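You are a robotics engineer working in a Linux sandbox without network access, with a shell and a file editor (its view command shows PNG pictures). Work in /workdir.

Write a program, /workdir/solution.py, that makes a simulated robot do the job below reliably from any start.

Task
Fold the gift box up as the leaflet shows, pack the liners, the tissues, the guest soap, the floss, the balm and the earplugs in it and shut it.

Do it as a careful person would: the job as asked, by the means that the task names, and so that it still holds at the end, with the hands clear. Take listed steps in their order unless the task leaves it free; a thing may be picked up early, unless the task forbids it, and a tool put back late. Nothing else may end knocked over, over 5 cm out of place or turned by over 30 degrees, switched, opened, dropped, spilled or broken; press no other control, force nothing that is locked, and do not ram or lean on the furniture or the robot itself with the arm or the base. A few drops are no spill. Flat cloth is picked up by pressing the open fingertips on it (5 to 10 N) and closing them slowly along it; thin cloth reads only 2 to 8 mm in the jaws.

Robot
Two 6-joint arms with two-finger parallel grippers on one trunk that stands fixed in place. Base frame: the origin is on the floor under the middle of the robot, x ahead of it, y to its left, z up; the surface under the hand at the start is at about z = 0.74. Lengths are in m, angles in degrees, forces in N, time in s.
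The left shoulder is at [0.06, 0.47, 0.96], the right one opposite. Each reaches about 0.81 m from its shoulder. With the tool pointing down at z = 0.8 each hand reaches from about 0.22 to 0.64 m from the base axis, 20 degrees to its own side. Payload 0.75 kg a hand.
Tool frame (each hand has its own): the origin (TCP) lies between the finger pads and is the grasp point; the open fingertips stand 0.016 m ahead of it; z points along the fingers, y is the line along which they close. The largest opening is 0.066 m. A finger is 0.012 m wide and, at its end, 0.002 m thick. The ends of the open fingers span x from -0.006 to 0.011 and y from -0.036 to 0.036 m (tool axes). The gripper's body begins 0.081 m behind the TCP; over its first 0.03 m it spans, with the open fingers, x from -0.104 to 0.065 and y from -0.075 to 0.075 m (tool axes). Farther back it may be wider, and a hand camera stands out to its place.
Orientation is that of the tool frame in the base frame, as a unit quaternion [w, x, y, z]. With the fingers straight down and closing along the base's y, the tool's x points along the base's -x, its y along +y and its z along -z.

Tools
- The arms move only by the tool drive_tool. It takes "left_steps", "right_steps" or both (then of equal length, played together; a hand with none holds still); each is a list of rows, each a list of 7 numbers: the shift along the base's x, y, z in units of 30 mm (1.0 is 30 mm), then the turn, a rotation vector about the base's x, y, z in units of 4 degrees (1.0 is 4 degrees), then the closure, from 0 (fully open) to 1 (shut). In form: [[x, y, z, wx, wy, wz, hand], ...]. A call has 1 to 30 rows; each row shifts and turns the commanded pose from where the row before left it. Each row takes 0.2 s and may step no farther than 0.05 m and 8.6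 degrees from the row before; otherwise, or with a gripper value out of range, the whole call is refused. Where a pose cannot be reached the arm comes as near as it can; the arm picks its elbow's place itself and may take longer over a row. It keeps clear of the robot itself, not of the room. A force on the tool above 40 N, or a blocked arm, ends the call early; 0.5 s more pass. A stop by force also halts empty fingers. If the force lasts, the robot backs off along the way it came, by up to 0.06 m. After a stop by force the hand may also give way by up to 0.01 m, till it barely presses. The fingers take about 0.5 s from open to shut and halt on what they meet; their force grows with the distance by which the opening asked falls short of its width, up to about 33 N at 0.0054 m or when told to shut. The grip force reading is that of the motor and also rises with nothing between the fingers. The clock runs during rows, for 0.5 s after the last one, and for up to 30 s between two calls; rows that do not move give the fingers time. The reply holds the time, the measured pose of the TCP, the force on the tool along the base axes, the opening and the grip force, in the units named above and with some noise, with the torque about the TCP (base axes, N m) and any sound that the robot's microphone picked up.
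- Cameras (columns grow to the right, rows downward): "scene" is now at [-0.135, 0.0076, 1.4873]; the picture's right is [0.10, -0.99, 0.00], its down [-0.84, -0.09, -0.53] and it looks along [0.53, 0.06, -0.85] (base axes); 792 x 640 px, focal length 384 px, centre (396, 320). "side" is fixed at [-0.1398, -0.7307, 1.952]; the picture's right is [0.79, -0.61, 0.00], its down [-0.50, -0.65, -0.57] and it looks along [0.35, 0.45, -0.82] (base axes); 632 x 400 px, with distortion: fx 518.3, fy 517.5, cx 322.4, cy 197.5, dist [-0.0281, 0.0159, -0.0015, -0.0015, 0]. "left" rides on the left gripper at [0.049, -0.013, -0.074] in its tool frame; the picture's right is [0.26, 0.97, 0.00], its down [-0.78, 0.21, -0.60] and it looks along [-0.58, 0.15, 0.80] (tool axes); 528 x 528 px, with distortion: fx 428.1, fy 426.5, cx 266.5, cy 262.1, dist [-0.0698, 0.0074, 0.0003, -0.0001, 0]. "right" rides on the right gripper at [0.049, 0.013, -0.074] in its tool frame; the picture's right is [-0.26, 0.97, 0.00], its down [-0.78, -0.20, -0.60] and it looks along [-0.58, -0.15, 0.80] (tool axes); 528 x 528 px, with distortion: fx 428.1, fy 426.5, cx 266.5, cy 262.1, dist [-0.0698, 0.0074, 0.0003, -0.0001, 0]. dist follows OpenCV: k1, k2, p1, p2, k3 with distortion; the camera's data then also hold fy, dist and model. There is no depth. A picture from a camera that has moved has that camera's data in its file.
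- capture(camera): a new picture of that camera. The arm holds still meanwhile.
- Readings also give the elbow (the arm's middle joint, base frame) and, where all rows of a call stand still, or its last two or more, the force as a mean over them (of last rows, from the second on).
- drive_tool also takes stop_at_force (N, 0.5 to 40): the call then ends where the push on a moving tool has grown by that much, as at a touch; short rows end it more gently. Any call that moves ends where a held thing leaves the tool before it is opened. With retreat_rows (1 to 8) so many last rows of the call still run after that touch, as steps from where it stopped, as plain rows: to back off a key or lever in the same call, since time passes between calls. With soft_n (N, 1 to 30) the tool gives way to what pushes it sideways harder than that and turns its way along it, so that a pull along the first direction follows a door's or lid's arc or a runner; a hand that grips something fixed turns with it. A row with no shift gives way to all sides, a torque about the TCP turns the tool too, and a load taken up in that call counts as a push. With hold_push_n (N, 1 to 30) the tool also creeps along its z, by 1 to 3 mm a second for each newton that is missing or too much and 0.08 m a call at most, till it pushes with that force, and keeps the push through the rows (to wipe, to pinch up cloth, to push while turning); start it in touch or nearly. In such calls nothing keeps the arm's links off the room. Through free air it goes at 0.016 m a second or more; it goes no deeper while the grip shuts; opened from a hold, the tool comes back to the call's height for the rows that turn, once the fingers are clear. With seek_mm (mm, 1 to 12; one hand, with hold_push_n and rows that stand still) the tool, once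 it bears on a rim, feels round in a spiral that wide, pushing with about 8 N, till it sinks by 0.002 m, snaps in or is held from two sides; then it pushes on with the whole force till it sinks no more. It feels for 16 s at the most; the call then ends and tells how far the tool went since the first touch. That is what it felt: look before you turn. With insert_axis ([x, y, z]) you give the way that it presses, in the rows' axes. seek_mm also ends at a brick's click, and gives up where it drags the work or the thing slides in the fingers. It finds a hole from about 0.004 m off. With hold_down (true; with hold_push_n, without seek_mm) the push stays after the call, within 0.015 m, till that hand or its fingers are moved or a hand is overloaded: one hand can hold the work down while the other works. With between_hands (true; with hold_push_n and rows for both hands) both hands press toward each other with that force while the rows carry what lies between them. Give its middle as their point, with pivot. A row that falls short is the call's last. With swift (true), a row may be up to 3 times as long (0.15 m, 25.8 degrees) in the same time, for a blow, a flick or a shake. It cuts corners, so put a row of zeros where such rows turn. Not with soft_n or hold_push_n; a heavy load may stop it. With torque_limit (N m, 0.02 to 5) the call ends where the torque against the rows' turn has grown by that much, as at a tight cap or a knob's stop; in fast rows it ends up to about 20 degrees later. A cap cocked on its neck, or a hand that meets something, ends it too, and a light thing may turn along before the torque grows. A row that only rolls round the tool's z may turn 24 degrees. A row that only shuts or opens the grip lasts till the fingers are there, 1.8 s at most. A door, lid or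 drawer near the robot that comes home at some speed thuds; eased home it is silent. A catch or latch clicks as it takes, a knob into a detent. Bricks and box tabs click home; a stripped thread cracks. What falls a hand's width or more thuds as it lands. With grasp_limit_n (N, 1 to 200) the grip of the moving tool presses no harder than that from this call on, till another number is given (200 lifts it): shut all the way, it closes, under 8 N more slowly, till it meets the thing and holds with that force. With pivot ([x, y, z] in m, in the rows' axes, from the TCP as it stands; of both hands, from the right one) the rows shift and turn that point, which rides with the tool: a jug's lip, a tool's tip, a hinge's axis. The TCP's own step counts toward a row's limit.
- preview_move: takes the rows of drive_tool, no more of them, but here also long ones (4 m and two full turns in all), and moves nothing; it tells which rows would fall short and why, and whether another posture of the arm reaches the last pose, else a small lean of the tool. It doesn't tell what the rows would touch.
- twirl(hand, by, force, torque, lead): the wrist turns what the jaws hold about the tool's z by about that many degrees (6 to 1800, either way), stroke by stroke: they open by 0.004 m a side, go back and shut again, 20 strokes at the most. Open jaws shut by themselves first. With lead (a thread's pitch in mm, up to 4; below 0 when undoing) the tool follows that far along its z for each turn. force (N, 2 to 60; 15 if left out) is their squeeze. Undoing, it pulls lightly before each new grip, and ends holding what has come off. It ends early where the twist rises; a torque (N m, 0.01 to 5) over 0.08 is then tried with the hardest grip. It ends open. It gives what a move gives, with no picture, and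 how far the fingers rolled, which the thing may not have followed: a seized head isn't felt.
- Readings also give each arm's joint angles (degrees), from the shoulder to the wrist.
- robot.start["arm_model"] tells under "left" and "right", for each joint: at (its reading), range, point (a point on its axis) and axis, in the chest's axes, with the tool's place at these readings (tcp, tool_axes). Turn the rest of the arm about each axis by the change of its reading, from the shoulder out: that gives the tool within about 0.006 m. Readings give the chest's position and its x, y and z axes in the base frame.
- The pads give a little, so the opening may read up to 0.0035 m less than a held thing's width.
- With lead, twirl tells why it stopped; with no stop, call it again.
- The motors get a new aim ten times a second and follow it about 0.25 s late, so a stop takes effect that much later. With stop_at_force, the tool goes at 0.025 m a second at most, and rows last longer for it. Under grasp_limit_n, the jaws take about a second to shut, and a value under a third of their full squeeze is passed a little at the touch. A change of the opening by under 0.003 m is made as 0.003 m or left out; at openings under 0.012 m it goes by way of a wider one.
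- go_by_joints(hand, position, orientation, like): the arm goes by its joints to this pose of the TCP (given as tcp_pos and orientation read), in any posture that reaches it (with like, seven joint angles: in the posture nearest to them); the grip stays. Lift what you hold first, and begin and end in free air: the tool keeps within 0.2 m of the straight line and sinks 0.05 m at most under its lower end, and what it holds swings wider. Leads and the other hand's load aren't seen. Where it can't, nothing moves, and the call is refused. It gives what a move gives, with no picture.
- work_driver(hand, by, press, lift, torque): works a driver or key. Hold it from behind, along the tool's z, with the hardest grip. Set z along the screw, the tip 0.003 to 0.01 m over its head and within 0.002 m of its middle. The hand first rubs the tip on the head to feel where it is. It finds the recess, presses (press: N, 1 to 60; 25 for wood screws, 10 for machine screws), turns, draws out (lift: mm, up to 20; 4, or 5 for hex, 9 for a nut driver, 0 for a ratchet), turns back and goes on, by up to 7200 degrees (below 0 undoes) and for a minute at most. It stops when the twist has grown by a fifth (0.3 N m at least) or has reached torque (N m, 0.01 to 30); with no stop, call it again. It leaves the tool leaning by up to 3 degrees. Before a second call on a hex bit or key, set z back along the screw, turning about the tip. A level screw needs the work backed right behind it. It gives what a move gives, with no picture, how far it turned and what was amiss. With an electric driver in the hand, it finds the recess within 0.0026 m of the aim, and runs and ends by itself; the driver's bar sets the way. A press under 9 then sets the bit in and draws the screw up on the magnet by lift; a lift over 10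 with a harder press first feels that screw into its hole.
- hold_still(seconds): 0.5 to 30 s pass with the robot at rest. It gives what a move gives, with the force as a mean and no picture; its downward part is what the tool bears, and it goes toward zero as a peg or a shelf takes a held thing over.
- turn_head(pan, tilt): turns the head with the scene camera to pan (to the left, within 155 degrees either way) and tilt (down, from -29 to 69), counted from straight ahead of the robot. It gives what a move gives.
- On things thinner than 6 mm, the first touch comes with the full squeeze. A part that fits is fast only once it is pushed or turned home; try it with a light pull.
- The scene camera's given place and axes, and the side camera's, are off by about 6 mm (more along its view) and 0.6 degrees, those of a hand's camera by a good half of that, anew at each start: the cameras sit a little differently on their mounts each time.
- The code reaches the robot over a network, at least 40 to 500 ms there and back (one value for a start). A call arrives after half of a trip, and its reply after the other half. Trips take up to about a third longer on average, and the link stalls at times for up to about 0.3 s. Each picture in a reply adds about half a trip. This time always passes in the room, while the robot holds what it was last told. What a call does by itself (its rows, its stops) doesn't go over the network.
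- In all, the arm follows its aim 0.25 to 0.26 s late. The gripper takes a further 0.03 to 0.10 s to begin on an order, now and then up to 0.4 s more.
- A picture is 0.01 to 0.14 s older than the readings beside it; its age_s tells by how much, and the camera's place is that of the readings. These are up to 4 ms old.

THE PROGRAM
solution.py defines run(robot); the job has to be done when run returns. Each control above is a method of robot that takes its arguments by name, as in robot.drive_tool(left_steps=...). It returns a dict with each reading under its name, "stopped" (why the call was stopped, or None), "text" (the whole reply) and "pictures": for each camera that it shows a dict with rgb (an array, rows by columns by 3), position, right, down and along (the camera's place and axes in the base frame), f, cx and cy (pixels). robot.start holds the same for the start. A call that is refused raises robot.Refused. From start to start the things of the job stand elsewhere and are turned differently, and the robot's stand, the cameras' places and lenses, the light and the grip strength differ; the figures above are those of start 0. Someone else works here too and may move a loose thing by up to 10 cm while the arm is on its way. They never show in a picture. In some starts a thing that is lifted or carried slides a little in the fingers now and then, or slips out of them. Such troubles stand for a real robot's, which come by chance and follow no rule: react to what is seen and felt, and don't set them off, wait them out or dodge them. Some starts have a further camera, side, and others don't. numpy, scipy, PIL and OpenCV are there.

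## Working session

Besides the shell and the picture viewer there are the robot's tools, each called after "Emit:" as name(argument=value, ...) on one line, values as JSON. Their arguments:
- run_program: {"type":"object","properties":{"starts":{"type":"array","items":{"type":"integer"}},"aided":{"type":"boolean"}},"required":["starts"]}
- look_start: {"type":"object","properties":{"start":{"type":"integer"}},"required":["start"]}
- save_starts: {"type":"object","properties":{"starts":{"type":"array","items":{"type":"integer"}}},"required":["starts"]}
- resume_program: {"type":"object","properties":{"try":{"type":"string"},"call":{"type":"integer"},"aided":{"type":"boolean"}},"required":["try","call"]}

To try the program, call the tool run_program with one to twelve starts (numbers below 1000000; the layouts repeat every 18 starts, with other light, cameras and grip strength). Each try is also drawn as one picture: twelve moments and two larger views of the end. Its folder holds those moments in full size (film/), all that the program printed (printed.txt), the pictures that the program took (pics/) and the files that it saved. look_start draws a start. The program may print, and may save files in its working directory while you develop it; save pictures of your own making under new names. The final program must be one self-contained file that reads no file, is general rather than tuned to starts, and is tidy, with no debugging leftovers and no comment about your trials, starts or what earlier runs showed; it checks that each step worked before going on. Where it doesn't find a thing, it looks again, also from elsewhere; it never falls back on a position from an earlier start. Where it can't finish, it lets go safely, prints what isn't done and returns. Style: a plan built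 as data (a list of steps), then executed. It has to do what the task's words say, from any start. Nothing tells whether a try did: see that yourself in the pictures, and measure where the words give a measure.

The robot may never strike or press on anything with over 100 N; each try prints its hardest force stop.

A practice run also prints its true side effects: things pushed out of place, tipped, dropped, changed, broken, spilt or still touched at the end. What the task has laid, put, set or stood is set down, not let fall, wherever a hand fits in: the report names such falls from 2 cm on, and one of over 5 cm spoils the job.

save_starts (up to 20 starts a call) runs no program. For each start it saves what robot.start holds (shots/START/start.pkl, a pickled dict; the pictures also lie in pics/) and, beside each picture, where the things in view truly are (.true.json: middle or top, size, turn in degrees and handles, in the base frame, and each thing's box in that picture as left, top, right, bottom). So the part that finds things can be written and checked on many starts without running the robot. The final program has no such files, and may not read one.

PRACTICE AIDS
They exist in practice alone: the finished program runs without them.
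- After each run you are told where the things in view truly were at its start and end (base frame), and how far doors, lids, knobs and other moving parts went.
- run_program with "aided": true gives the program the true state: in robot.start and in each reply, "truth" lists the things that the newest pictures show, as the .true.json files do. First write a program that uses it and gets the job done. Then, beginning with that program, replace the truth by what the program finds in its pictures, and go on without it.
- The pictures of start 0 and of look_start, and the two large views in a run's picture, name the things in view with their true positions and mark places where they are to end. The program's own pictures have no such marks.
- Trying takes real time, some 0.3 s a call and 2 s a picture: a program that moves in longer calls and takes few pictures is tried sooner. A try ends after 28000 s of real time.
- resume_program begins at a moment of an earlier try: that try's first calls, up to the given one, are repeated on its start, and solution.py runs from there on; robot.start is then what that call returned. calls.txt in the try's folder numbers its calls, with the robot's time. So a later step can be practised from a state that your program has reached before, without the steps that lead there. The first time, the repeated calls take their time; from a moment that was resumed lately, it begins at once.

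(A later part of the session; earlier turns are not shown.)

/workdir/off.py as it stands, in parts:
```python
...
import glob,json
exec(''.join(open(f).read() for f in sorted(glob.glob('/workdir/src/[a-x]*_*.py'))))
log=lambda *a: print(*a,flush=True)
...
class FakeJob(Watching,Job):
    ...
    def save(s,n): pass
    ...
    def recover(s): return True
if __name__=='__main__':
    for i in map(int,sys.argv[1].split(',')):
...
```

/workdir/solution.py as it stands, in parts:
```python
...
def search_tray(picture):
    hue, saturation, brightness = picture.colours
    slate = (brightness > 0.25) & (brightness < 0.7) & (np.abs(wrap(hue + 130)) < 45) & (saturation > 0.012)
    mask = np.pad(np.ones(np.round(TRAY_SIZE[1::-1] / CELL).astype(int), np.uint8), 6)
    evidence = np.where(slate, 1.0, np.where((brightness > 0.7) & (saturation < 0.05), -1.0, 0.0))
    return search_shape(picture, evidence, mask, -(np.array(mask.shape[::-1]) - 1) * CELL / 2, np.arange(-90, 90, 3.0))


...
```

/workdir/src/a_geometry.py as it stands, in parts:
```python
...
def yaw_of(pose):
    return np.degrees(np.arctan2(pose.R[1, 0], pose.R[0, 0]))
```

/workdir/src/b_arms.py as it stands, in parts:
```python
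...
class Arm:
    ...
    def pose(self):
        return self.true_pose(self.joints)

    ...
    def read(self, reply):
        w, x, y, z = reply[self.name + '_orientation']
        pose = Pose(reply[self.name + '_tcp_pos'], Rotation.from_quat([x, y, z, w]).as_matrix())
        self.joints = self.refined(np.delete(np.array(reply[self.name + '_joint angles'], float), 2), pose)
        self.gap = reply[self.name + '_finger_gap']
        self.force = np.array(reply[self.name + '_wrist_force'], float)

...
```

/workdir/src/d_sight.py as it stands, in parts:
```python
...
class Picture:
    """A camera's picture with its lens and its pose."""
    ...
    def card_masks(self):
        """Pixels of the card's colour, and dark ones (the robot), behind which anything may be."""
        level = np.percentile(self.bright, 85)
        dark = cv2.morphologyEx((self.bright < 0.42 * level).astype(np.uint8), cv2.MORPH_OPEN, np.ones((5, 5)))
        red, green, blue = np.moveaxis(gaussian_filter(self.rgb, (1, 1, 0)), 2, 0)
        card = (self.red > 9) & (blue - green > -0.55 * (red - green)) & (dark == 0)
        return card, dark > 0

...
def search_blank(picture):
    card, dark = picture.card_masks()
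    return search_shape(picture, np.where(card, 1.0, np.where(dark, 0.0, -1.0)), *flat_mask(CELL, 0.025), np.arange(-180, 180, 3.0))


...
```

Emit:
run_program(starts=[19,22,25,28], aided=true)

```text
start 19: the program ran to its end; ended at 1262 s after 451 calls; force stops 0; side effects: none; picture: runs/117_start19/film.png
truly, at the start (base frame, m): gift box middle [0.377, -0.15, 0.741], turned -161.0 degrees; liners middle [0.297, 0.172, 0.757], turned 45.0 degrees; gift box inside top [0.377, -0.152, 0.743], turned -161.0 degrees; tissues middle [0.407, 0.173, 0.757], turned 49.0 degrees; guest soap middle [0.352, 0.117, 0.754], turned 41.0 degrees; floss middle [0.406, 0.283, 0.752], turned -50.0 degrees; balm middle [0.351, 0.227, 0.753], turned -35.0 degrees; earplugs middle [0.461, 0.228, 0.756], turned 47.0 degrees; goods tray middle [0.379, 0.2, 0.746], turned -45.0 degrees; gift box front wall middle [0.343, -0.054, 0.741], turned to -0.0 degrees (shut 90.0, open 0.0); gift box wall top middle [0.333, -0.027, 0.741], turned to -0.0 degrees (shut 90.0, open 0.0); gift box inner wall middle [0.324, -0.001, 0.741], turned to -0.0 degrees (shut 90.0, open 0.0); gift box right front ear middle [0.223, -0.095, 0.741], turned to -0.0 degrees (shut 90.0, open 0.0); gift box right side middle [0.257, -0.192, 0.741], turned to 0.0 degrees (shut 90.0, open 0.0); gift box left front ear middle [0.462, -0.011, 0.741], turned to -0.0 degrees (shut 90.0, open 0.0); gift box left side middle [0.496, -0.108, 0.741], turned to 0.0 degrees (shut 90.0, open 0.0)
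truly, at the end (base frame, m): gift box middle [0.316, -0.094, 0.741], turned 179.0 degrees; liners middle [0.37, -0.118, 0.756], turned 86.0 degrees; gift box inside top [0.316, -0.096, 0.743], turned 179.0 degrees; tissues middle [0.315, -0.129, 0.756], turned -92.0 degrees; guest soap middle [0.258, -0.128, 0.753], turned -90.0 degrees; floss middle [0.312, -0.07, 0.751], turned -92.0 degrees; balm middle [0.368, -0.061, 0.752], turned 102.0 degrees; earplugs middle [0.26, -0.064, 0.755], turned -90.0 degrees; gift box wall top middle [0.318, -0.021, 0.792], turned to 83.4 degrees (shut 90.0, open 0.0); gift box right front ear middle [0.245, -0.02, 0.767], turned to 89.6 degrees (shut 90.0, open 0.0); gift box lid flap middle [0.318, -0.029, 0.779], turned to 89.5 degrees (shut 90.0, open 0.0); gift box front wall middle [0.318, -0.017, 0.767], turned to 89.5 degrees (shut 90.0, open 0.0); gift box inner wall middle [0.318, -0.025, 0.768], turned to 95.7 degrees (shut 90.0, open 0.0); gift box lid middle [0.316, -0.102, 0.795], turned to 89.6 degrees (shut 90.0, open 0.0); gift box right lid wing middle [0.219, -0.096, 0.777], turned to 89.8 degrees (shut 90.0, open 0.0); gift box right side middle [0.215, -0.093, 0.767], turned to 89.2 degrees (shut 90.0, open 0.0)
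truly, parts that move: gift box front wall turns from 90 (shut) to 0 (open) degrees: -0 at the start, -0.4 to 90.5 on the way, 89.5 at the end; gift box wall top turns from 90 (shut) to 0 (open) degrees: -0 at the start, -0.3 to 111.6 on the way, 83.4 at the end; gift box inner wall turns from 90 (shut) to 0 (open) degrees: -0 at the start, -0 to 110.6 on the way, 95.7 at the end; gift box right front ear turns from 90 (shut) to 0 (open) degrees: -0 at the start, -31.2 to 108.9 on the way, 89.6 at the end; gift box right side turns from 90 (shut) to 0 (open) degrees: 0 at the start, -0.1 to 149 on the way, 89.2 at the end; gift box left front ear turns from 90 (shut) to 0 (open) degrees: -0 at the start, -69.8 to 103.6 on the way, 89.6 at the end; gift box left side turns from 90 (shut) to 0 (open) degrees: 0 at the start, 0 to 159.9 on the way, 90.2 at the end; gift box right lid wing turns from 90 (shut) to 0 (open) degrees: 0 at the start, 0 to 98.3 on the way, 89.8 at the end

start 22: the program ran to its end; ended at 32 s after 32 calls; force stops 0; side effects: none; picture: runs/117_start22/film.png
truly, at the start (base frame, m): gift box middle [0.311, -0.092, 0.741], turned -163.0 degrees; liners middle [0.414, 0.305, 0.757], turned -100.0 degrees; gift box inside top [0.312, -0.094, 0.743], turned -163.0 degrees; tissues middle [0.324, 0.24, 0.757], turned -96.0 degrees; guest soap middle [0.337, 0.318, 0.754], turned -104.0 degrees; floss middle [0.388, 0.151, 0.752], turned 165.0 degrees; balm middle [0.401, 0.228, 0.753], turned -180.0 degrees; earplugs middle [0.311, 0.164, 0.756], turned -98.0 degrees; gift box front wall middle [0.282, 0.005, 0.741], turned to -0.0 degrees (shut 90.0, open 0.0); gift box wall top middle [0.274, 0.033, 0.741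], turned to -0.0 degrees (shut 90.0, open 0.0); gift box inner wall middle [0.266, 0.059, 0.741], turned to -0.0 degrees (shut 90.0, open 0.0); gift box left front ear middle [0.403, 0.043, 0.741], turned to -0.0 degrees (shut 90.0, open 0.0); gift box right front ear middle [0.161, -0.031, 0.741], turned to -0.0 degrees (shut 90.0, open 0.0); gift box left side middle [0.433, -0.055, 0.741], turned to 0.0 degrees (shut 90.0, open 0.0); gift box right side middle [0.19, -0.129, 0.741], turned to 0.0 degrees (shut 90.0, open 0.0); gift box back wall middle [0.341, -0.189, 0.741], turned to -0.0 degrees (shut 90.0, open 0.0)
truly, at the end (base frame, m): gift box middle [0.311, -0.092, 0.741], turned -163.0 degrees; liners middle [0.414, 0.305, 0.757], turned -100.0 degrees; gift box inside top [0.312, -0.094, 0.743], turned -163.0 degrees; tissues middle [0.324, 0.24, 0.757], turned -96.0 degrees; guest soap middle [0.337, 0.318, 0.754], turned -104.0 degrees; floss middle [0.388, 0.151, 0.752], turned 165.0 degrees; balm middle [0.401, 0.228, 0.753], turned -180.0 degrees; earplugs middle [0.311, 0.164, 0.756], turned -98.0 degrees; gift box lid flap middle [0.396, -0.37, 0.741], turned to 0.0 degrees (shut 90.0, open 0.0); gift box right lid wing middle [0.259, -0.318, 0.741], turned to 0.0 degrees (shut 90.0, open 0.0); gift box lid middle [0.369, -0.282, 0.741], turned to 0.0 degrees (shut 90.0, open 0.0); goods tray middle [0.363, 0.234, 0.746], turned 170.0 degrees; gift box right back ear middle [0.22, -0.226, 0.741], turned to 0.0 degrees (shut 90.0, open 0.0); gift box left lid wing middle [0.481, -0.251, 0.741], turned to 0.0 degrees (shut 90.0, open 0.0); gift box back wall middle [0.341, -0.189, 0.741], turned to -0.0 degrees (shut 90.0, open 0.0); gift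 box left back ear middle [0.462, -0.152, 0.741], turned to 0.0 degrees (shut 90.0, open 0.0)
truly, parts that move: gift box front wall turns from 90 (shut) to 0 (open) degrees: -0 at the start, -0 to -0 on the way, -0 at the end; gift box wall top turns from 90 (shut) to 0 (open) degrees: -0 at the start, -0 to -0 on the way, -0 at the end; gift box inner wall turns from 90 (shut) to 0 (open) degrees: -0 at the start, -0 to -0 on the way, -0 at the end; gift box left front ear turns from 90 (shut) to 0 (open) degrees: -0 at the start, -0 to -0 on the way, -0 at the end; gift box right front ear turns from 90 (shut) to 0 (open) degrees: -0 at the start, -0 to -0 on the way, -0 at the end; gift box left side turns from 90 (shut) to 0 (open) degrees: 0 at the start, 0 to 0 on the way, 0 at the end; gift box right side turns from 90 (shut) to 0 (open) degrees: 0 at the start, 0 to 0 on the way, 0 at the end; gift box back wall turns from 90 (shut) to 0 (open) degrees: -0 at the start, -0 to -0 on the way, -0 at the end

start 25: the program ran to its end; ended at 1147 s after 412 calls; force stops 0; side effects: none; picture: runs/117_start25/film.png
truly, at the start (base frame, m): gift box middle [0.33, -0.204, 0.741], turned -180.0 degrees; liners middle [0.356, 0.149, 0.757], turned -6.0 degrees; gift box inside top [0.33, -0.206, 0.743], turned -180.0 degrees; tissues middle [0.425, 0.064, 0.757], turned -2.0 degrees; guest soap middle [0.348, 0.072, 0.754], turned -10.0 degrees; floss middle [0.511, 0.133, 0.752], turned -101.0 degrees; balm middle [0.434, 0.141, 0.753], turned -86.0 degrees; earplugs middle [0.503, 0.055, 0.756], turned -4.0 degrees; goods tray middle [0.429, 0.102, 0.746], turned -96.0 degrees; gift box left side middle [0.456, -0.204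, 0.741], turned to 0.0 degrees (shut 90.0, open 0.0); gift box front wall middle [0.329, -0.103, 0.741], turned to -0.0 degrees (shut 90.0, open 0.0); gift box back wall middle [0.33, -0.306, 0.741], turned to -0.0 degrees (shut 90.0, open 0.0); gift box left front ear middle [0.455, -0.101, 0.741], turned to -0.0 degrees (shut 90.0, open 0.0); gift box wall top middle [0.329, -0.074, 0.741], turned to -0.0 degrees (shut 90.0, open 0.0); gift box left back ear middle [0.457, -0.305, 0.741], turned to 0.0 degrees (shut 90.0, open 0.0); gift box inner wall middle [0.329, -0.046, 0.741], turned to -0.0 degrees (shut 90.0, open 0.0)
truly, at the end (base frame, m): gift box middle [0.331, -0.087, 0.741], turned 176.0 degrees; liners middle [0.385, -0.115, 0.756], turned 90.0 degrees; gift box inside top [0.331, -0.089, 0.743], turned 176.0 degrees; tissues middle [0.33, -0.122, 0.756], turned -98.0 degrees; guest soap middle [0.274, -0.12, 0.753], turned 87.0 degrees; floss middle [0.329, -0.068, 0.751], turned 177.0 degrees; balm middle [0.388, -0.059, 0.752], turned -136.0 degrees; earplugs middle [0.278, -0.059, 0.755], turned -94.0 degrees; gift box wall top middle [0.336, -0.014, 0.792], turned to 82.8 degrees (shut 90.0, open 0.0); gift box right front ear middle [0.264, -0.009, 0.767], turned to 89.6 degrees (shut 90.0, open 0.0); gift box lid flap middle [0.335, -0.022, 0.771], turned to 87.3 degrees (shut 90.0, open 0.0); gift box front wall middle [0.336, -0.01, 0.767], turned to 89.5 degrees (shut 90.0, open 0.0); gift box inner wall middle [0.336, -0.017, 0.768], turned to 96.4 degrees (shut 90.0, open 0.0); gift box lid middle [0.33, -0.094, 0.792], turned to 92.3 degrees (shut 90.0, open 0.0); gift box right lid wing middle [0.233, -0.084, 0.773], turned to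 88.9 degrees (shut 90.0, open 0.0); gift box right side middle [0.229, -0.08, 0.767], turned to 89.8 degrees (shut 90.0, open 0.0)
truly, parts that move: gift box left side turns from 90 (shut) to 0 (open) degrees: 0 at the start, 0 to 159.8 on the way, 89.2 at the end; gift box front wall turns from 90 (shut) to 0 (open) degrees: -0 at the start, -0.2 to 90.4 on the way, 89.5 at the end; gift box back wall turns from 90 (shut) to 0 (open) degrees: -0 at the start, -1.7 to 90.5 on the way, 90.5 at the end; gift box left front ear turns from 90 (shut) to 0 (open) degrees: -0 at the start, -69.3 to 100.8 on the way, 89.6 at the end; gift box wall top turns from 90 (shut) to 0 (open) degrees: -0 at the start, -0.4 to 115.7 on the way, 82.8 at the end; gift box left back ear turns from 90 (shut) to 0 (open) degrees: 0 at the start, -69.6 to 106 on the way, 90 at the end; gift box inner wall turns from 90 (shut) to 0 (open) degrees: -0 at the start, -0 to 110.4 on the way, 96.4 at the end; gift box lid turns from 90 (shut) to 0 (open) degrees: 0 at the start, -2.4 to 92.3 on the way, 92.3 at the end

start 28: the program ran to its end; ended at 1368 s after 419 calls; force stops 0; side effects: none; picture: runs/117_start28/film.png
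truly, at the start (base frame, m): gift box middle [0.386, -0.197, 0.741], turned -165.0 degrees; liners middle [0.307, 0.13, 0.757], turned 2.0 degrees; gift box inside top [0.387, -0.199, 0.743], turned -165.0 degrees; tissues middle [0.387, 0.054, 0.757], turned 6.0 degrees; guest soap middle [0.309, 0.052, 0.754], turned -2.0 degrees; floss middle [0.463, 0.134, 0.752], turned -93.0 degrees; balm middle [0.385, 0.132, 0.753], turned -78.0 degrees; earplugs middle [0.465, 0.056, 0.756], turned 4.0 degrees; goods tray middle [0.386, 0.093, 0.746], turned -88.0 degrees; gift box front wall middle [0.361, -0.099, 0.741], turned to -0.0 degrees (shut 90.0, open 0.0); gift box wall top middle [0.354, -0.071, 0.741], turned to -0.0 degrees (shut 90.0, open 0.0); gift box right front ear middle [0.238, -0.13, 0.741], turned to -0.0 degrees (shut 90.0, open 0.0); gift box inner wall middle [0.347, -0.044, 0.741], turned to -0.0 degrees (shut 90.0, open 0.0); gift box right side middle [0.264, -0.229, 0.741], turned to 0.0 degrees (shut 90.0, open 0.0); gift box left front ear middle [0.483, -0.066, 0.741], turned to -0.0 degrees (shut 90.0, open 0.0); gift box back wall middle [0.412, -0.296, 0.741], turned to -0.0 degrees (shut 90.0, open 0.0)
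truly, at the end (base frame, m): gift box middle [0.323, -0.092, 0.741], turned 179.0 degrees; liners middle [0.376, -0.114, 0.756], turned 89.0 degrees; gift box inside top [0.323, -0.094, 0.743], turned 179.0 degrees; tissues middle [0.322, -0.121, 0.756], turned 84.0 degrees; guest soap middle [0.267, -0.124, 0.753], turned 88.0 degrees; floss middle [0.322, -0.061, 0.751], turned -2.0 degrees; balm middle [0.378, -0.062, 0.752], turned 45.0 degrees; earplugs middle [0.269, -0.066, 0.755], turned 89.0 degrees; gift box wall top middle [0.325, -0.019, 0.792], turned to 82.4 degrees (shut 90.0, open 0.0); gift box right front ear middle [0.252, -0.017, 0.767], turned to 89.6 degrees (shut 90.0, open 0.0); gift box front wall middle [0.325, -0.015, 0.767], turned to 89.5 degrees (shut 90.0, open 0.0); gift box lid flap middle [0.325, -0.027, 0.771], turned to 87.2 degrees (shut 90.0, open 0.0); gift box inner wall middle [0.325, -0.022, 0.768], turned to 96.7 degrees (shut 90.0, open 0.0); gift box lid middle [0.323, -0.099, 0.792], turned to 92.5 degrees (shut 90.0, open 0.0); gift box right lid wing middle [0.225, -0.094, 0.772], turned to 88.7 degrees (shut 90.0, open 0.0); goods tray middle [0.386, 0.093, 0.746], turned -89.0 degrees
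truly, parts that move: gift box front wall turns from 90 (shut) to 0 (open) degrees: -0 at the start, -0.2 to 90.4 on the way, 89.5 at the end; gift box wall top turns from 90 (shut) to 0 (open) degrees: -0 at the start, -0.4 to 112.1 on the way, 82.4 at the end; gift box right front ear turns from 90 (shut) to 0 (open) degrees: -0 at the start, -27 to 110.9 on the way, 89.6 at the end; gift box inner wall turns from 90 (shut) to 0 (open) degrees: -0 at the start, -0 to 110.4 on the way, 96.7 at the end; gift box right side turns from 90 (shut) to 0 (open) degrees: 0 at the start, -0.1 to 147.4 on the way, 89.6 at the end; gift box left front ear turns from 90 (shut) to 0 (open) degrees: -0 at the start, -69.7 to 106.1 on the way, 89.6 at the end; gift box back wall turns from 90 (shut) to 0 (open) degrees: -0 at the start, -1.6 to 90.5 on the way, 90.5 at the end; gift box right lid wing turns from 90 (shut) to 0 (open) degrees: 0 at the start, 0 to 99.2 on the way, 88.7 at the end
```

```bash
cd /workdir; W=700 ./lg 4
```

```text
#### 117_start19

== 0 (#0):surveyed [ 379. -148.8] 20.0 off [2.3 1. ] 0.6 tray [382. 202.] -45 
== 1 (#40): | #48 t88 q0.90 328,-232,2 | #60 t128 q0.87 326,-229,1 side+ 18
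== 2 (#60): | #72 t175 q0.92 322,-227,0 side+ 95 fe+ -36 be+ -37
== 3 (#72): | #83 t204 q0.95 414,-233,0 side+ 90 | #95 t242 q0.91 412,-234,0 side+ 89 side- 19
== 4 (#95): | #107 t289 q0.98 410,-231,1 side- 89 fe- -15 be- -14
== 5 (#107): | #118 t316 q0.98 380,-223,-0 | #130 t350 q0.98 378,-219,0 side- 82 be- 90
== 6 (#130): | #144 t400 q0.98 376,-217,0 side- 80 fe- 89
== 7 (#144): | #155 t428 q0.98 362,-221,-0 side- 90 | #167 t461 q0.98 361,-215,-0 side+ 86 be+ 88
== 8 (#167): | #180 t508 q0.97 358,-215,-0 side+ 88 fe+ 87
== 9 (#180): | #191 t536 q0.98 365,-227,-0 | #204 t581 q0.97 362,-227,0 front 31 side+ 91
== 10 (#204): | #212 t606 q0.98 361,-239,-0 front 14 rim 60
== 11 (#212): | #223 t636 q0.93 328,-138,-10 ~lock #228 e[-2 2 0] F[-6 11 7] g56 [2 0] 0 front 47 rim 91 inner 4 fe+ 87 fe- 87 ~lock #231 e[-1 1 3] F[-6 16 11] g26 [1 1] 1 front 89 rim 97 inner 62 fe+ 90 fe- 90 g9.7 g8.5 #237 drive_tool: heard: click, click g8.7 | #246 t693 q0.91 328,-137,-9 front 90 rim 85 inner 96 side+ 91 fe+ 96 side- 90
== 12 (#246):
== 13 (#246): | #257 t722 q0.97 396,-131,-0 rim 81 fe+ 90 | #271 t768 q0.94 395,-130,-0 back 31 lid 4(0!)
== 14 (#271): F#280 l[ 11 -18 26] | #287 t828 q0.94 387,-127,-4 back 33 lid -0 wing+ 73 | #300 t876 q0.95 385,-122,-3 back 30 lid -1 wing+ 91
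== 15 (#300): | #311 t905 q0.97 396,-132,-0 | #325 t954 q0.94 393,-128,-1 back 27 lid 1 wing- 91
== 16 (#325): | #338 t997 q0.95 393,-130,-1 back 22 lid 2 flap 71
== 17 (#338): | #349 t1027 q0.93 322,-106,-0 goods #355 t1037 in 0 goods #366 t1064 in 1 [ 52. -23.]
== 18 (#366): goods #377 t1092 in 2 [ -5. -33.]
== 19 (#377): goods #389 t1127 in 3 [-58. -34.]
== 20 (#389): goods #400 t1149 in 4 [-4. 19.]
== 21 (#400): goods #411 t1178 in 5 [54. 28.]
== 22 (#411): goods #422 t1204 in 6 [-55. 26.]
== 23 (#422): | #426 t1212 q0.91 320,-103,1 ~ #430 e[-4 -2 4] F[ 8 -1 -5] g66 [0 0] 0 lid 4 flap 73 ~ #432 e[-2 1 7] F[-4 -5 1] g25 [0 1] 0 lid 10 flap 123 ~ #435 e[-2 1 8] F[-2 -6 3] g24 [0 0] 0 back 90 lid 29 flap 123 ~ #437 e[-2 1 8] F[-3 -8 3] g24 [ 0 -2] 0 lid 42 flap 123 ~ #439 e[-4 1 6] F[ -4 -11 2] g25 [-1 -6] 0 lid 61 flap 121 ~ #441 e[-4 0 6] F[ -6 -17 4] g25 [-2 -9] 0 lid 78 flap 120 ~ #443 e[-2 -2 6] F[ 6 14 0] g42 [0 1] 0 lid 83 flap 92 ~ #445 e[-3 -2 4] F[ 4 11 -3] g54 [-1 9] -1 lid 90 flap 90 | #451 t1262 q0.90 9s 318,-92,-0 back 87 lid 91 flap 72(90!) wing+ 93 side- 97(89!) wing- 101(90!)
== 24 (#451):END #451
#### 117_start22

== 0 (#0):find the box and the tray: the flat box is not to be seenfind the box and the tray: the flat box is not to be seenfind the box and the tray: the flat box is not to be seenfind the box and the tray: the flat box is not to be seen GAVE UP
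#### 117_start25

== 0 (#0):surveyed [ 328.1 -205.7] -0.2 off [-1.6 -1.5] -0.5 tray [434. 102.] 84 
== 1 (#38): | #46 t93 q0.89 329,-232,1 | #58 t133 q0.90 325,-227,-1 side+ 14
== 2 (#58): | #70 t179 q0.97 322,-223,-2 side+ 95 fe+ -35 be+ -37
== 3 (#70): | #81 t208 q0.95 415,-232,-0 side+ 90 | #93 t247 q0.92 412,-235,0 side+ 88 side- 20
== 4 (#93): | #105 t294 q0.97 414,-234,1 side- 90 fe- -17 be- -17
== 5 (#105): | #116 t322 q0.98 377,-223,0 | #128 t356 q0.98 375,-219,0 side- 82 be- 90
== 6 (#128): | #142 t406 q0.97 374,-216,1 side- 83 fe- 88
== 7 (#142): | #153 t434 q0.98 363,-222,0 side- 90 | #165 t468 q0.97 362,-219,0 side+ 85 fe+ -42 be+ 88
== 8 (#165): | #178 t515 q0.96 362,-220,-0 side+ 88 fe+ 87
== 9 (#178): | #191 t560 q0.97 361,-220,0 front 30 side+ 91
== 10 (#191): | #199 t586 q0.97 361,-226,1 front 12 rim 63
== 11 (#199): | #210 t615 q0.98 330,-140,-9 ~lock #215 e[ 1 2 -2] F[-7 11 5] g56 [2 1] 0 front 44 rim 97 inner 4 fe+ 87 fe- 86 ~lock #218 e[4 2 1] F[-6 19 10] g26 [3 2] 0 front 89 rim 97 inner 62 fe+ 90 fe- 90 g10.6 g8.6 #223 drive_tool: heard: click, click | #230 t665 q0.92 332,-139,-9 front 90 rim 85(80!) inner 96 side+ 91 side- 90 fe- 96(90!)
== 12 (#230):
== 13 (#230): | #241 t694 q0.98 400,-132,-0 rim 81 fe- 90 | #255 t741 q0.97 397,-134,-0 back 32 lid 4(0!)
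== 14 (#255): | #271 t801 q0.98 395,-129,-1 back 29 lid 1 wing+ 91
== 15 (#271): F#273 l[ 15 -21 23] F#280 l[ 16 -20 24] | #287 t860 q0.96 393,-125,-1 back 25 lid 0 wing- 91
== 16 (#287): | #300 t903 q0.95 397,-124,-0 back 20 lid 3(-2!) flap 73
== 17 (#300): | #311 t933 q0.95 323,-108,0 goods #317 t943 in 0 goods #328 t970 in 1 [ 56. -24.]
== 18 (#328): goods #339 t994 in 2 [ 1. -31.]
== 19 (#339): goods #350 t1021 in 3 [-53. -35.]
== 20 (#350): goods #361 t1043 in 4 [-1. 18.]
== 21 (#361): goods #372 t1066 in 5 [57. 28.]
== 22 (#372): goods #383 t1089 in 6 [-51. 22.]
== 23 (#383): | #387 t1096 q0.92 331,-104,-2 ~ #391 e[-1 -1 -3] F[ 0 -1 -7] g66 [ 0 -2] 1 lid 4 flap 75 ~ #393 e[ 0 2 -1] F[-4 -7 0] g25 [ 0 -2] 1 lid 10 flap 136 ~ #396 e[ 0 0 -1] F[-5 -8 1] g26 [ 0 -3] 0 back 90 lid 31 flap 135 ~ #398 e[ 0 0 -1] F[-4 -8 2] g26 [ 1 -2] 1 lid 43 flap 135 ~ #400 e[-1 0 -1] F[ -3 -13 2] g26 [ 1 -2] 1 lid 62 flap 134 ~ #402 e[-1 0 -1] F[ -5 -18 5] g26 [ 0 -3] 1 lid 81 flap 133 ~ #404 e[ 1 -2 -1] F[ 4 11 -1] g43 [ 2 10] 0 lid 86 flap 112 ~ #406 e[ 0 -1 -1] F[2 8 0] g54 [ 1 16] 0 lid 92 flap 88 | #412 t1146 q0.88 331,-86,-5 OFF[0.9 2.5] back 86 lid 93 flap 69(87!) be+ 95 wing+ 88 be- 82 wing- 80(89!)
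== 24 (#412):END #412
#### 117_start28

== 0 (#0):surveyed [ 387.6 -195.2] 14.7 off [1.3 1.9] 0.2 tray [390. 98.] -87 
== 1 (#38): | #46 t112 q0.89 329,-234,3 | #58 t157 q0.90 326,-230,2 side+ 13
== 2 (#58): | #70 t209 q0.93 322,-228,0 side+ 95 fe+ -41 be+ -38
== 3 (#70): | #81 t243 q0.94 414,-233,-0 side+ 90 | #93 t287 q0.92 411,-234,-0 side+ 89 side- 18
== 4 (#93): | #105 t340 q0.97 413,-231,1 side- 88 fe- -12 be- -13
== 5 (#105): | #116 t373 q0.97 377,-221,0 | #128 t412 q0.98 375,-218,0 side- 83 be- 89
== 6 (#128): | #142 t468 q0.98 374,-216,0 side- 82 fe- 88
== 7 (#142): | #154 t506 q0.98 372,-211,0 side+ 87 be+ 88
== 8 (#154): | #165 t539 q0.99 362,-223,0 side- 89 | #178 t592 q0.96 360,-222,0 side+ 89 fe+ 88
== 9 (#178): | #191 t643 q0.96 359,-221,0 front 30 side+ 91
== 10 (#191): | #199 t673 q0.97 357,-238,1 front 12 rim 62
== 11 (#199): | #210 t707 q0.96 327,-139,-10 ~lock #215 e[-1 -1 0] F[-6 10 7] g56 [4 2] 0 front 33 rim 104 inner 7 fe+ 86 fe- 86 #216 drive_tool: stopped in row 30 (left hand): the held thing left the tool #217 drive_tool: stopped in row 10 (left hand): the held thing left the tool ~lock #219 e[ 3 -3 16] F[-6 19 10] g24 [ 5 -4] -1 front 89 rim 98 inner 57 fe+ 90 fe- 90 g18.0 g13.9 g10.5 g8.8 #228 drive_tool: heard: click, click | #237 t781 q0.90 331,-146,-11 front 90 rim 85(82!) inner 96 side+ 91 fe+ 95 side- 90 fe- 96(90!)
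== 12 (#237):
== 13 (#237): | #248 t815 q0.97 397,-132,-0 rim 81 fe+ 90 fe- 90 | #262 t868 q0.96 394,-132,-1 back 30(34!) lid 5(-0!)
== 14 (#262): | #278 t936 q0.95 391,-131,-1 back 30 lid 0 wing+ 91
== 15 (#278): | #294 t1002 q0.95 389,-127,-1 back 27 lid 0 wing- 90
== 16 (#294): | #307 t1052 q0.94 389,-129,-1 back 22 lid 2(-1!) flap 73
== 17 (#307): | #318 t1087 q0.93 323,-107,-0 goods #324 t1100 in 0 goods #335 t1132 in 1 [ 53. -21.]
== 18 (#335): goods #346 t1165 in 2 [ -1. -27.]
== 19 (#346): goods #357 t1196 in 3 [-53. -34.]
== 20 (#357): goods #368 t1228 in 4 [-1. 26.]
== 21 (#368): goods #379 t1262 in 5 [56. 26.]
== 22 (#379): goods #390 t1294 in 6 [-50. 20.]
== 23 (#390): | #394 t1303 q0.92 323,-104,-0 ~ #398 e[1 0 1] F[-1 -2 -7] g66 [ 1 -2] 0 lid 4 flap 74 ~ #400 e[1 1 3] F[-6 -6 0] g26 [ 1 -1] 0 lid 10 flap 129 ~ #403 e[1 1 3] F[-5 -9 2] g26 [ 1 -2] 0 back 90 lid 30 flap 129 ~ #405 e[1 1 4] F[ -5 -10 1] g26 [ 1 -1] 0 lid 42 flap 128 ~ #407 e[1 0 4] F[ -5 -13 2] g26 [ 1 -3] 0 lid 60 flap 128 ~ #409 e[1 1 4] F[ -6 -21 4] g26 [ 1 -4] 0 lid 79 flap 126 ~ #411 e[ 3 -1 3] F[ 6 16 -2] g42 [2 6] 0 lid 84 flap 97 ~ #413 e[ 2 -1 1] F[ 5 10 -4] g54 [ 2 14] 0 lid 92 flap 88 | #419 t1365 q0.77 8s 324,-91,-1 back 90 lid 91 flap 71(87!) side+ 97 be+ 98 wing+ 88 side- 100 be- 99 wing- 87
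== 24 (#419):END #419
```

```bash
cd /workdir && ls runs/117_start22/pics | head -20; cat runs/117_start22/calls.txt | head -12; grep -n -A32 "^def search_shape" src/d_sight.py; grep -n -A16 "^def search_blank" src/d_sight.py; sed -n 1,60p src/d_sight.py
```

```text
000_left.json
000_left.png
000_right.json
000_right.png
000_scene.json
000_scene.png
000_side.json
000_side.png
004_scene.json
004_scene.png
006_scene.json
006_scene.png
008_scene.json
008_scene.png
012_scene.json
012_scene.png
014_scene.json
014_scene.png
016_scene.json
016_scene.png
1 2.1 s go_by_joints
2 3.2 s go_by_joints
3 4.4 s turn_head
4 4.8 s capture
5 6.6 s turn_head
6 6.8 s capture
7 8.8 s turn_head
8 8.9 s capture
9 10.3 s go_by_joints
10 11.1 s go_by_joints
11 12.4 s turn_head
12 12.6 s capture
95:def search_shape(picture, evidence, mask, corner, yaws):
96-    """Tries a shape, given as a mask from above, at every turn and place on the table. Gives the best pose and its match."""
97-    xs, ys = np.arange(-0.15, 1.0, CELL), np.arange(-0.95, 0.8, CELL)
98-    evidence = picture.from_above(evidence, xs, ys, TABLE + CARD)
99-    shape = mask - 0.5 * (cv2.dilate(mask, np.ones((11, 11), np.uint8)) - mask)
100-    half, best = 92, (-np.inf, None)
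101-    for yaw in yaws:
102-        R = rot_z(yaw)[:2, :2]
103-        template = cv2.warpAffine(shape.astype(np.float32), np.c_[R, R @ corner / CELL + half], (2 * half + 1,) * 2)
104-        _, score, _, (column, row) = cv2.minMaxLoc(cv2.matchTemplate(evidence, template, cv2.TM_CCORR))
105-        if score > best[0]:
106-            best = (score, on_table(xs[column + half], ys[row + half], yaw))
107-    return best[1], best[0] / mask.sum()
108-
109-
110-def search_blank(picture):
111-    card, dark = picture.card_masks()
112-    return search_shape(picture, np.where(card, 1.0, np.where(dark, 0.0, -1.0)), *flat_mask(CELL, 0.025), np.arange(-180, 180, 3.0))
113-
114-
115-def match_flat(picture, blank, reaches):
116-    """Fits the picture's pose to the flat blank's edges. Gives the matches and their typical miss in pixels."""
117-    points, normals = FLAT_EDGES
118-    start = blank.inverse() @ picture.pose
119-    blind = cv2.dilate(picture.card_masks()[1].astype(np.uint8), np.ones((7, 7), np.uint8))
120-    change = np.zeros(6)
121-
122-    def camera(v):
123-        return Pose(start.p + v[3:] * MM, from_vector(v[:3]) @ start.R)
124-
125-    for reach in reaches:
126-        pixels = picture.project(points, camera(change))
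127-        across = unit(picture.project(points + 1e-4 * normals, camera(change)) - pixels)
110:def search_blank(picture):
111-    card, dark = picture.card_masks()
112-    return search_shape(picture, np.where(card, 1.0, np.where(dark, 0.0, -1.0)), *flat_mask(CELL, 0.025), np.arange(-180, 180, 3.0))
113-
114-
115-def match_flat(picture, blank, reaches):
116-    """Fits the picture's pose to the flat blank's edges. Gives the matches and their typical miss in pixels."""
117-    points, normals = FLAT_EDGES
118-    start = blank.inverse() @ picture.pose
119-    blind = cv2.dilate(picture.card_masks()[1].astype(np.uint8), np.ones((7, 7), np.uint8))
120-    change = np.zeros(6)
121-
122-    def camera(v):
123-        return Pose(start.p + v[3:] * MM, from_vector(v[:3]) @ start.R)
124-
125-    for reach in reaches:
126-        pixels = picture.project(points, camera(change))

# ------------------------------------------------------------------- sight

CELL = 4 * MM


class Picture:
    """A camera's picture with its lens and its pose."""

    def __init__(self, data, grey=(1, 1, 1)):
        self.rgb, self.grey = np.asarray(data['rgb'])[..., :3].astype(np.float32), np.array(grey, np.float32)
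        self.height, self.width = self.rgb.shape[:2]
        self.focal = np.array([data['f'], data.get('fy', data['f'])], float)
        self.centre = np.array([data['cx'], data['cy']], float)
        self.dist = np.array(data.get('dist', np.zeros(5)), float)
        axes = np.transpose([data['right'], data['down'], data['along']])
        self.given = self.believed = self.pose = Pose(data['position'], Rotation.from_matrix(axes).as_matrix())
        self.arm = self.joints = None
        soft = gaussian_filter(self.rgb, (0.6, 0.6, 0))
        self.bright = soft.max(2)
        self.red = 300 * (soft[..., 0] - soft[..., 1]) / (soft.sum(2) + 60)
        shade = self.bright / np.percentile(self.bright, 85)
        dark = cv2.morphologyEx(((shade < 0.25) | (shade < 0.45) & (self.red < 27)).astype(np.uint8), cv2.MORPH_OPEN, np.ones((5, 5)))
        self.blind = cv2.dilate(dark, np.ones((5, 5), np.uint8))

    def project(self, points, pose=None):
        pose = pose or self.pose
        q = (np.asarray(points) - pose.p) @ pose.R
        depth = np.maximum(q[..., 2], 1e-3)
        x, y = np.clip(q[..., 0] / depth, -1.6, 1.6), np.clip(q[..., 1] / depth, -1.6, 1.6)
        k1, k2, p1, p2, k3 = self.dist
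        r2 = x * x + y * y
        scale = 1 + r2 * (k1 + r2 * (k2 + r2 * k3))
        bent = np.stack([x * scale + 2 * p1 * x * y + p2 * (r2 + 2 * x * x),
                         y * scale + p1 * (r2 + 2 * y * y) + 2 * p2 * x * y], -1)
        return bent * self.focal + self.centre

    def on_plane(self, pixels, height):
        """Where the pixels' rays meet a level plane."""
        matrix = np.array([[self.focal[0], 0, self.centre[0]], [0, self.focal[1], self.centre[1]], [0, 0, 1]])
        flat = cv2.undistortPoints(np.asarray(pixels, float).reshape(-1, 1, 2), matrix, self.dist).reshape(-1, 2)
        rays = np.c_[flat, np.ones(len(flat))] @ self.pose.R.T
        return self.pose.p + rays * ((height - self.pose.p[2]) / np.minimum(rays[:, 2:], -1e-3))

    def shows(self, pixels, margin=3):
        return np.all((pixels > margin) & (pixels < [self.width - 1 - margin, self.height - 1 - margin]), -1)

    def card_masks(self):
        """Pixels of the card's colour, and dark ones (the robot), behind which anything may be."""
        level = np.percentile(self.bright, 85)
        dark = cv2.morphologyEx((self.bright < 0.42 * level).astype(np.uint8), cv2.MORPH_OPEN, np.ones((5, 5)))
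        red, green, blue = np.moveaxis(gaussian_filter(self.rgb, (1, 1, 0)), 2, 0)
        card = (self.red > 9) & (blue - green > -0.55 * (red - green)) & (dark == 0)
        return card, dark > 0

    def table_colour(self, blank):
        """The colour that the table has around the flat blank, which serves as this camera's grey."""
        pixels = self.project(blank(FLAT_EDGES[0] + 0.015 * FLAT_EDGES[1]))
        columns, rows = pixels[self.shows(pixels) & (sample(self.blind, pixels, 0) == 0)].astype(int).T
        colour = np.median(self.rgb[rows, columns], 0)
```

View /workdir/runs/117_start22/film.png

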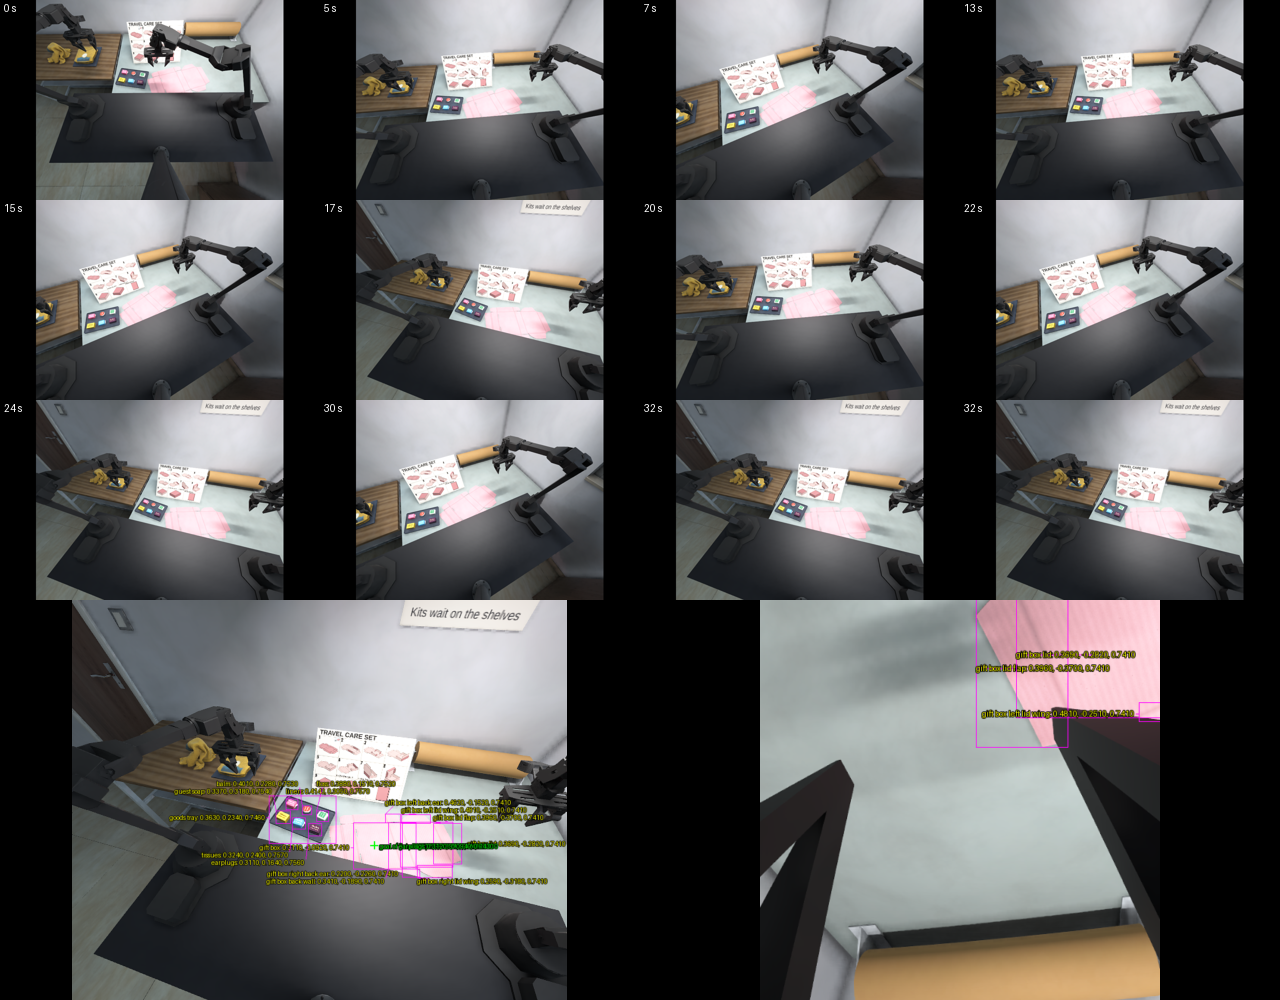

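```bash
cd /workdir && cat > t61.py <<'EOF'
import glob,json
from PIL import Image
exec(''.join(open(f).read() for f in sorted(glob.glob('/workdir/src/[a-x]*_*.py'))))
def load(f):
    d=json.load(open(f[:-4]+'.json')); d['rgb']=np.array(Image.open(f)); return Picture(d)
if __name__=='__main__':
    p=load(sys.argv[1]); pose,m=search_blank(p); print(pose.p,yaw_of(pose),m, search_tray(p)[1])
    card,dark=p.card_masks()
    a=p.rgb.astype(np.uint8); b=a.copy(); b[card]=(255,0,0); b[dark]=(0,0,255)
    c=np.clip(128+p.red*6,0,255).astype(np.uint8)[...,None].repeat(3,2)
    y0,y1,x0,x1=240,420,200,580
    Image.fromarray(cv2.resize(np.vstack([z[y0:y1,x0:x1] for z in(a,b,c)]),None,fx=2,fy=2,interpolation=cv2.INTER_NEAREST)).save('v/a.png')
    for x in range(340,540,20): print(x,p.rgb[335,x],round(p.red[335,x],1), p.rgb[283,x], round(p.red[283,x],1))
EOF
cat runs/117_start22/pics/004_scene.json | head -c 600; echo; python3 t61.py runs/117_start22/pics/004_scene.png; sed -n 60,94p src/d_sight.py; sed -n 126,150p src/d_sight.py
```

```text
{"position": [-0.132, -0.0065, 1.4907], "right": [-0.0852, -0.9964, 0.0], "down": [-0.8175, 0.0699, -0.5717], "along": [0.5696, -0.0487, -0.8205], "f": 326.8, "cx": 396.0, "cy": 320.0, "age_s": 0.079}
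[0.2 0.4 0.7] -177.0 -0.1343112657223463 0.5553050707745296
340 [255. 255. 255.] -0.1 [255. 255. 255.] -0.1
360 [255. 254. 255.] 0.1 [243. 250. 247.] -2.0
380 [255. 255. 255.] -0.0 [254. 254. 254.] -0.2
400 [255. 255. 255.] 0.1 [253. 255. 255.] -0.4
420 [253. 255. 255.] -0.5 [254. 255. 254.] -0.2
440 [255. 255. 255.] 0.1 [253. 255. 253.] -0.3
460 [254. 253. 254.] 0.3 [255. 255. 255.] 0.1
480 [253. 251. 254.] 0.3 [253. 252. 252.] 0.2
500 [255. 255. 255.] -0.0 [255. 255. 255.] 0.0
520 [255. 255. 255.] 0.2 [254. 253. 254.] 0.0
        colour = np.median(self.rgb[rows, columns], 0)
        return colour / colour.mean()

    def colours(self):
        """Each pixel's hue, its saturation, and its brightness beside the table's."""
        red, green, blue = np.moveaxis(gaussian_filter(self.rgb, (0.6, 0.6, 0)) / self.grey, 2, 0)
        chroma = (red - green / 2 - blue / 2 + 0.866j * (green - blue)) / (red + green + blue + 30)
        return np.angle(chroma, deg=True), np.abs(chroma), self.bright / np.percentile(self.bright, 75)

    def from_above(self, image, xs, ys, height):
        """An image of this picture's size, laid out on a level plane."""
        pixels = self.project(np.stack([*np.meshgrid(xs, ys), np.full((len(ys), len(xs)), height)], -1))
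        return (sample(image, pixels) * self.shows(pixels)).astype(np.float32)


def sample(image, pixels, order=1):
    return map_coordinates(image, [pixels[..., 1], pixels[..., 0]], order=order, mode='nearest')


def find_steps(image, pixels, normals, reach, blind=None):
    """The steepest fall of an image along each normal: where it is and how steep."""
    offsets = np.arange(-reach - 1, reach + 1.01, 0.25)
    probes = pixels[:, None] + normals[:, None] * offsets[None, :, None]
    values = sample(image, probes)
    fall = values[:, :-4] - values[:, 4:]
    if blind is not None:
        fall = fall * (sample(blind, probes[:, 2:-2], 0) == 0)
    best, peak = fall.argmax(1), fall.max(1)
    near = np.abs(np.arange(fall.shape[1]) - best[:, None]) < 8
    weight = np.clip(fall - 0.6 * peak[:, None], 0, None) * near
    shift = weight @ offsets[2:-2] / (weight.sum(1) + 1e-9)
    return pixels + normals * shift[:, None], peak


        pixels = picture.project(points, camera(change))
        across = unit(picture.project(points + 1e-4 * normals, camera(change)) - pixels)
        found, peak = find_steps(picture.red, pixels, across, reach, blind)
        good = picture.shows(pixels, 5) & (peak > 3.5)
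        if good.sum() < 25:
            return None, np.inf
        matches = points[good], found[good], across[good]

        def misses(v):
            return np.r_[edge_misses(picture, camera(v), matches), v[:3] * reach * 0.04, v[3:] * reach * 0.012]

        change = least_squares(misses, change, loss='cauchy', f_scale=max(0.3, reach / 5), max_nfev=15).x
    picture.pose = blank @ camera(change)
    return matches, np.median(np.abs(edge_misses(picture, camera(change), matches)))


def edge_misses(picture, camera, matches):
    points, found, across = matches
    return np.sum((picture.project(points, camera) - found) * across, 1)


def finger_edges():
    """Points on the open fingers' outline as a hand's camera sees it, with the outline's direction."""
    points, directions = [], []
    for s in (1, -1):
```

View /workdir/v/a.png

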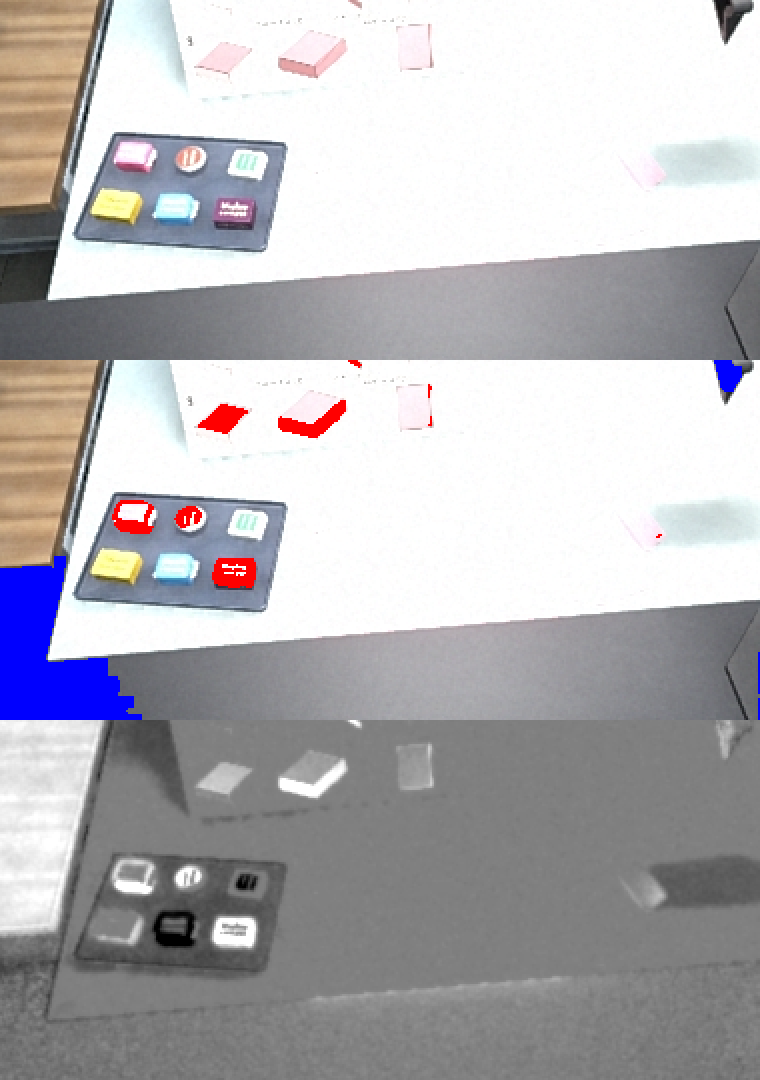

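```bash
cd /workdir && python3 - <<'EOF'
from PIL import Image
import numpy as np
fs=['000_scene','004_scene','006_scene','008_scene','000_left','000_right']
ims=[Image.open(f'runs/117_start22/pics/{f}.png').convert('RGB').resize((440,356)) for f in fs]
for f in fs:
    a=np.array(Image.open(f'runs/117_start22/pics/{f}.png').convert('RGB')).astype(float); print(f,a.mean(), np.median(a), (a.min(2)>250).mean(), ((a/255)**2.2).mean())
W=Image.new('RGB',(1320,712))
for i,m in enumerate(ims): W.paste(m,(i%3*440,i//3*356))
W.save('v/a.png')
import glob,json
for i in range(18):
    a=np.array(Image.open(f'shots/{i}/pics/000_scene.png').convert('RGB')).astype(float); j=json.load(open(f'shots/{i}/pics/000_scene.json')); print(i,j['f'],round(a.mean()), np.median(a), round((a.min(2)>250).mean(),3), round(((a/255)**2.2).mean(),3))
EOF
```

```text
000_scene 138.53927293771045 122.0 0.18197798295454545 0.36672230603711264
004_scene 156.82166982323233 152.0 0.28594539141414144 0.46825595553953014
006_scene 164.63172480008419 159.0 0.3349826388888889 0.5087082029052571
008_scene 158.22417468960438 148.0 0.2899206912878788 0.4646920048308872
000_left 106.20611178068565 100.0 0.0 0.19502429199191884
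000_right 178.12473695286195 212.0 0.16497359963269054 0.5780983995846017
0 384.5 96 74.0 0.0 0.171
1 297.0 99 96.0 0.0 0.165
2 300.6 84 83.0 0.0 0.113
3 302.7 95 95.0 0.0 0.156
4 295.1 98 88.0 0.0 0.173
5 301.5 105 105.0 0.001 0.193
6 295.1 98 91.0 0.0 0.168
7 316.2 103 91.0 0.0 0.192
8 358.5 107 106.0 0.0 0.195
9 393.6 102 90.0 0.0 0.173
10 386.0 92 97.0 0.0 0.137
11 319.9 116 127.0 0.0 0.221
12 343.2 97 82.0 0.0 0.167
13 374.3 104 96.0 0.0 0.176
14 384.6 91 70.0 0.001 0.152
15 370.1 98 98.0 0.0 0.163
16 358.3 77 63.0 0.0 0.109
17 338.2 84 70.0 0.0 0.129
```

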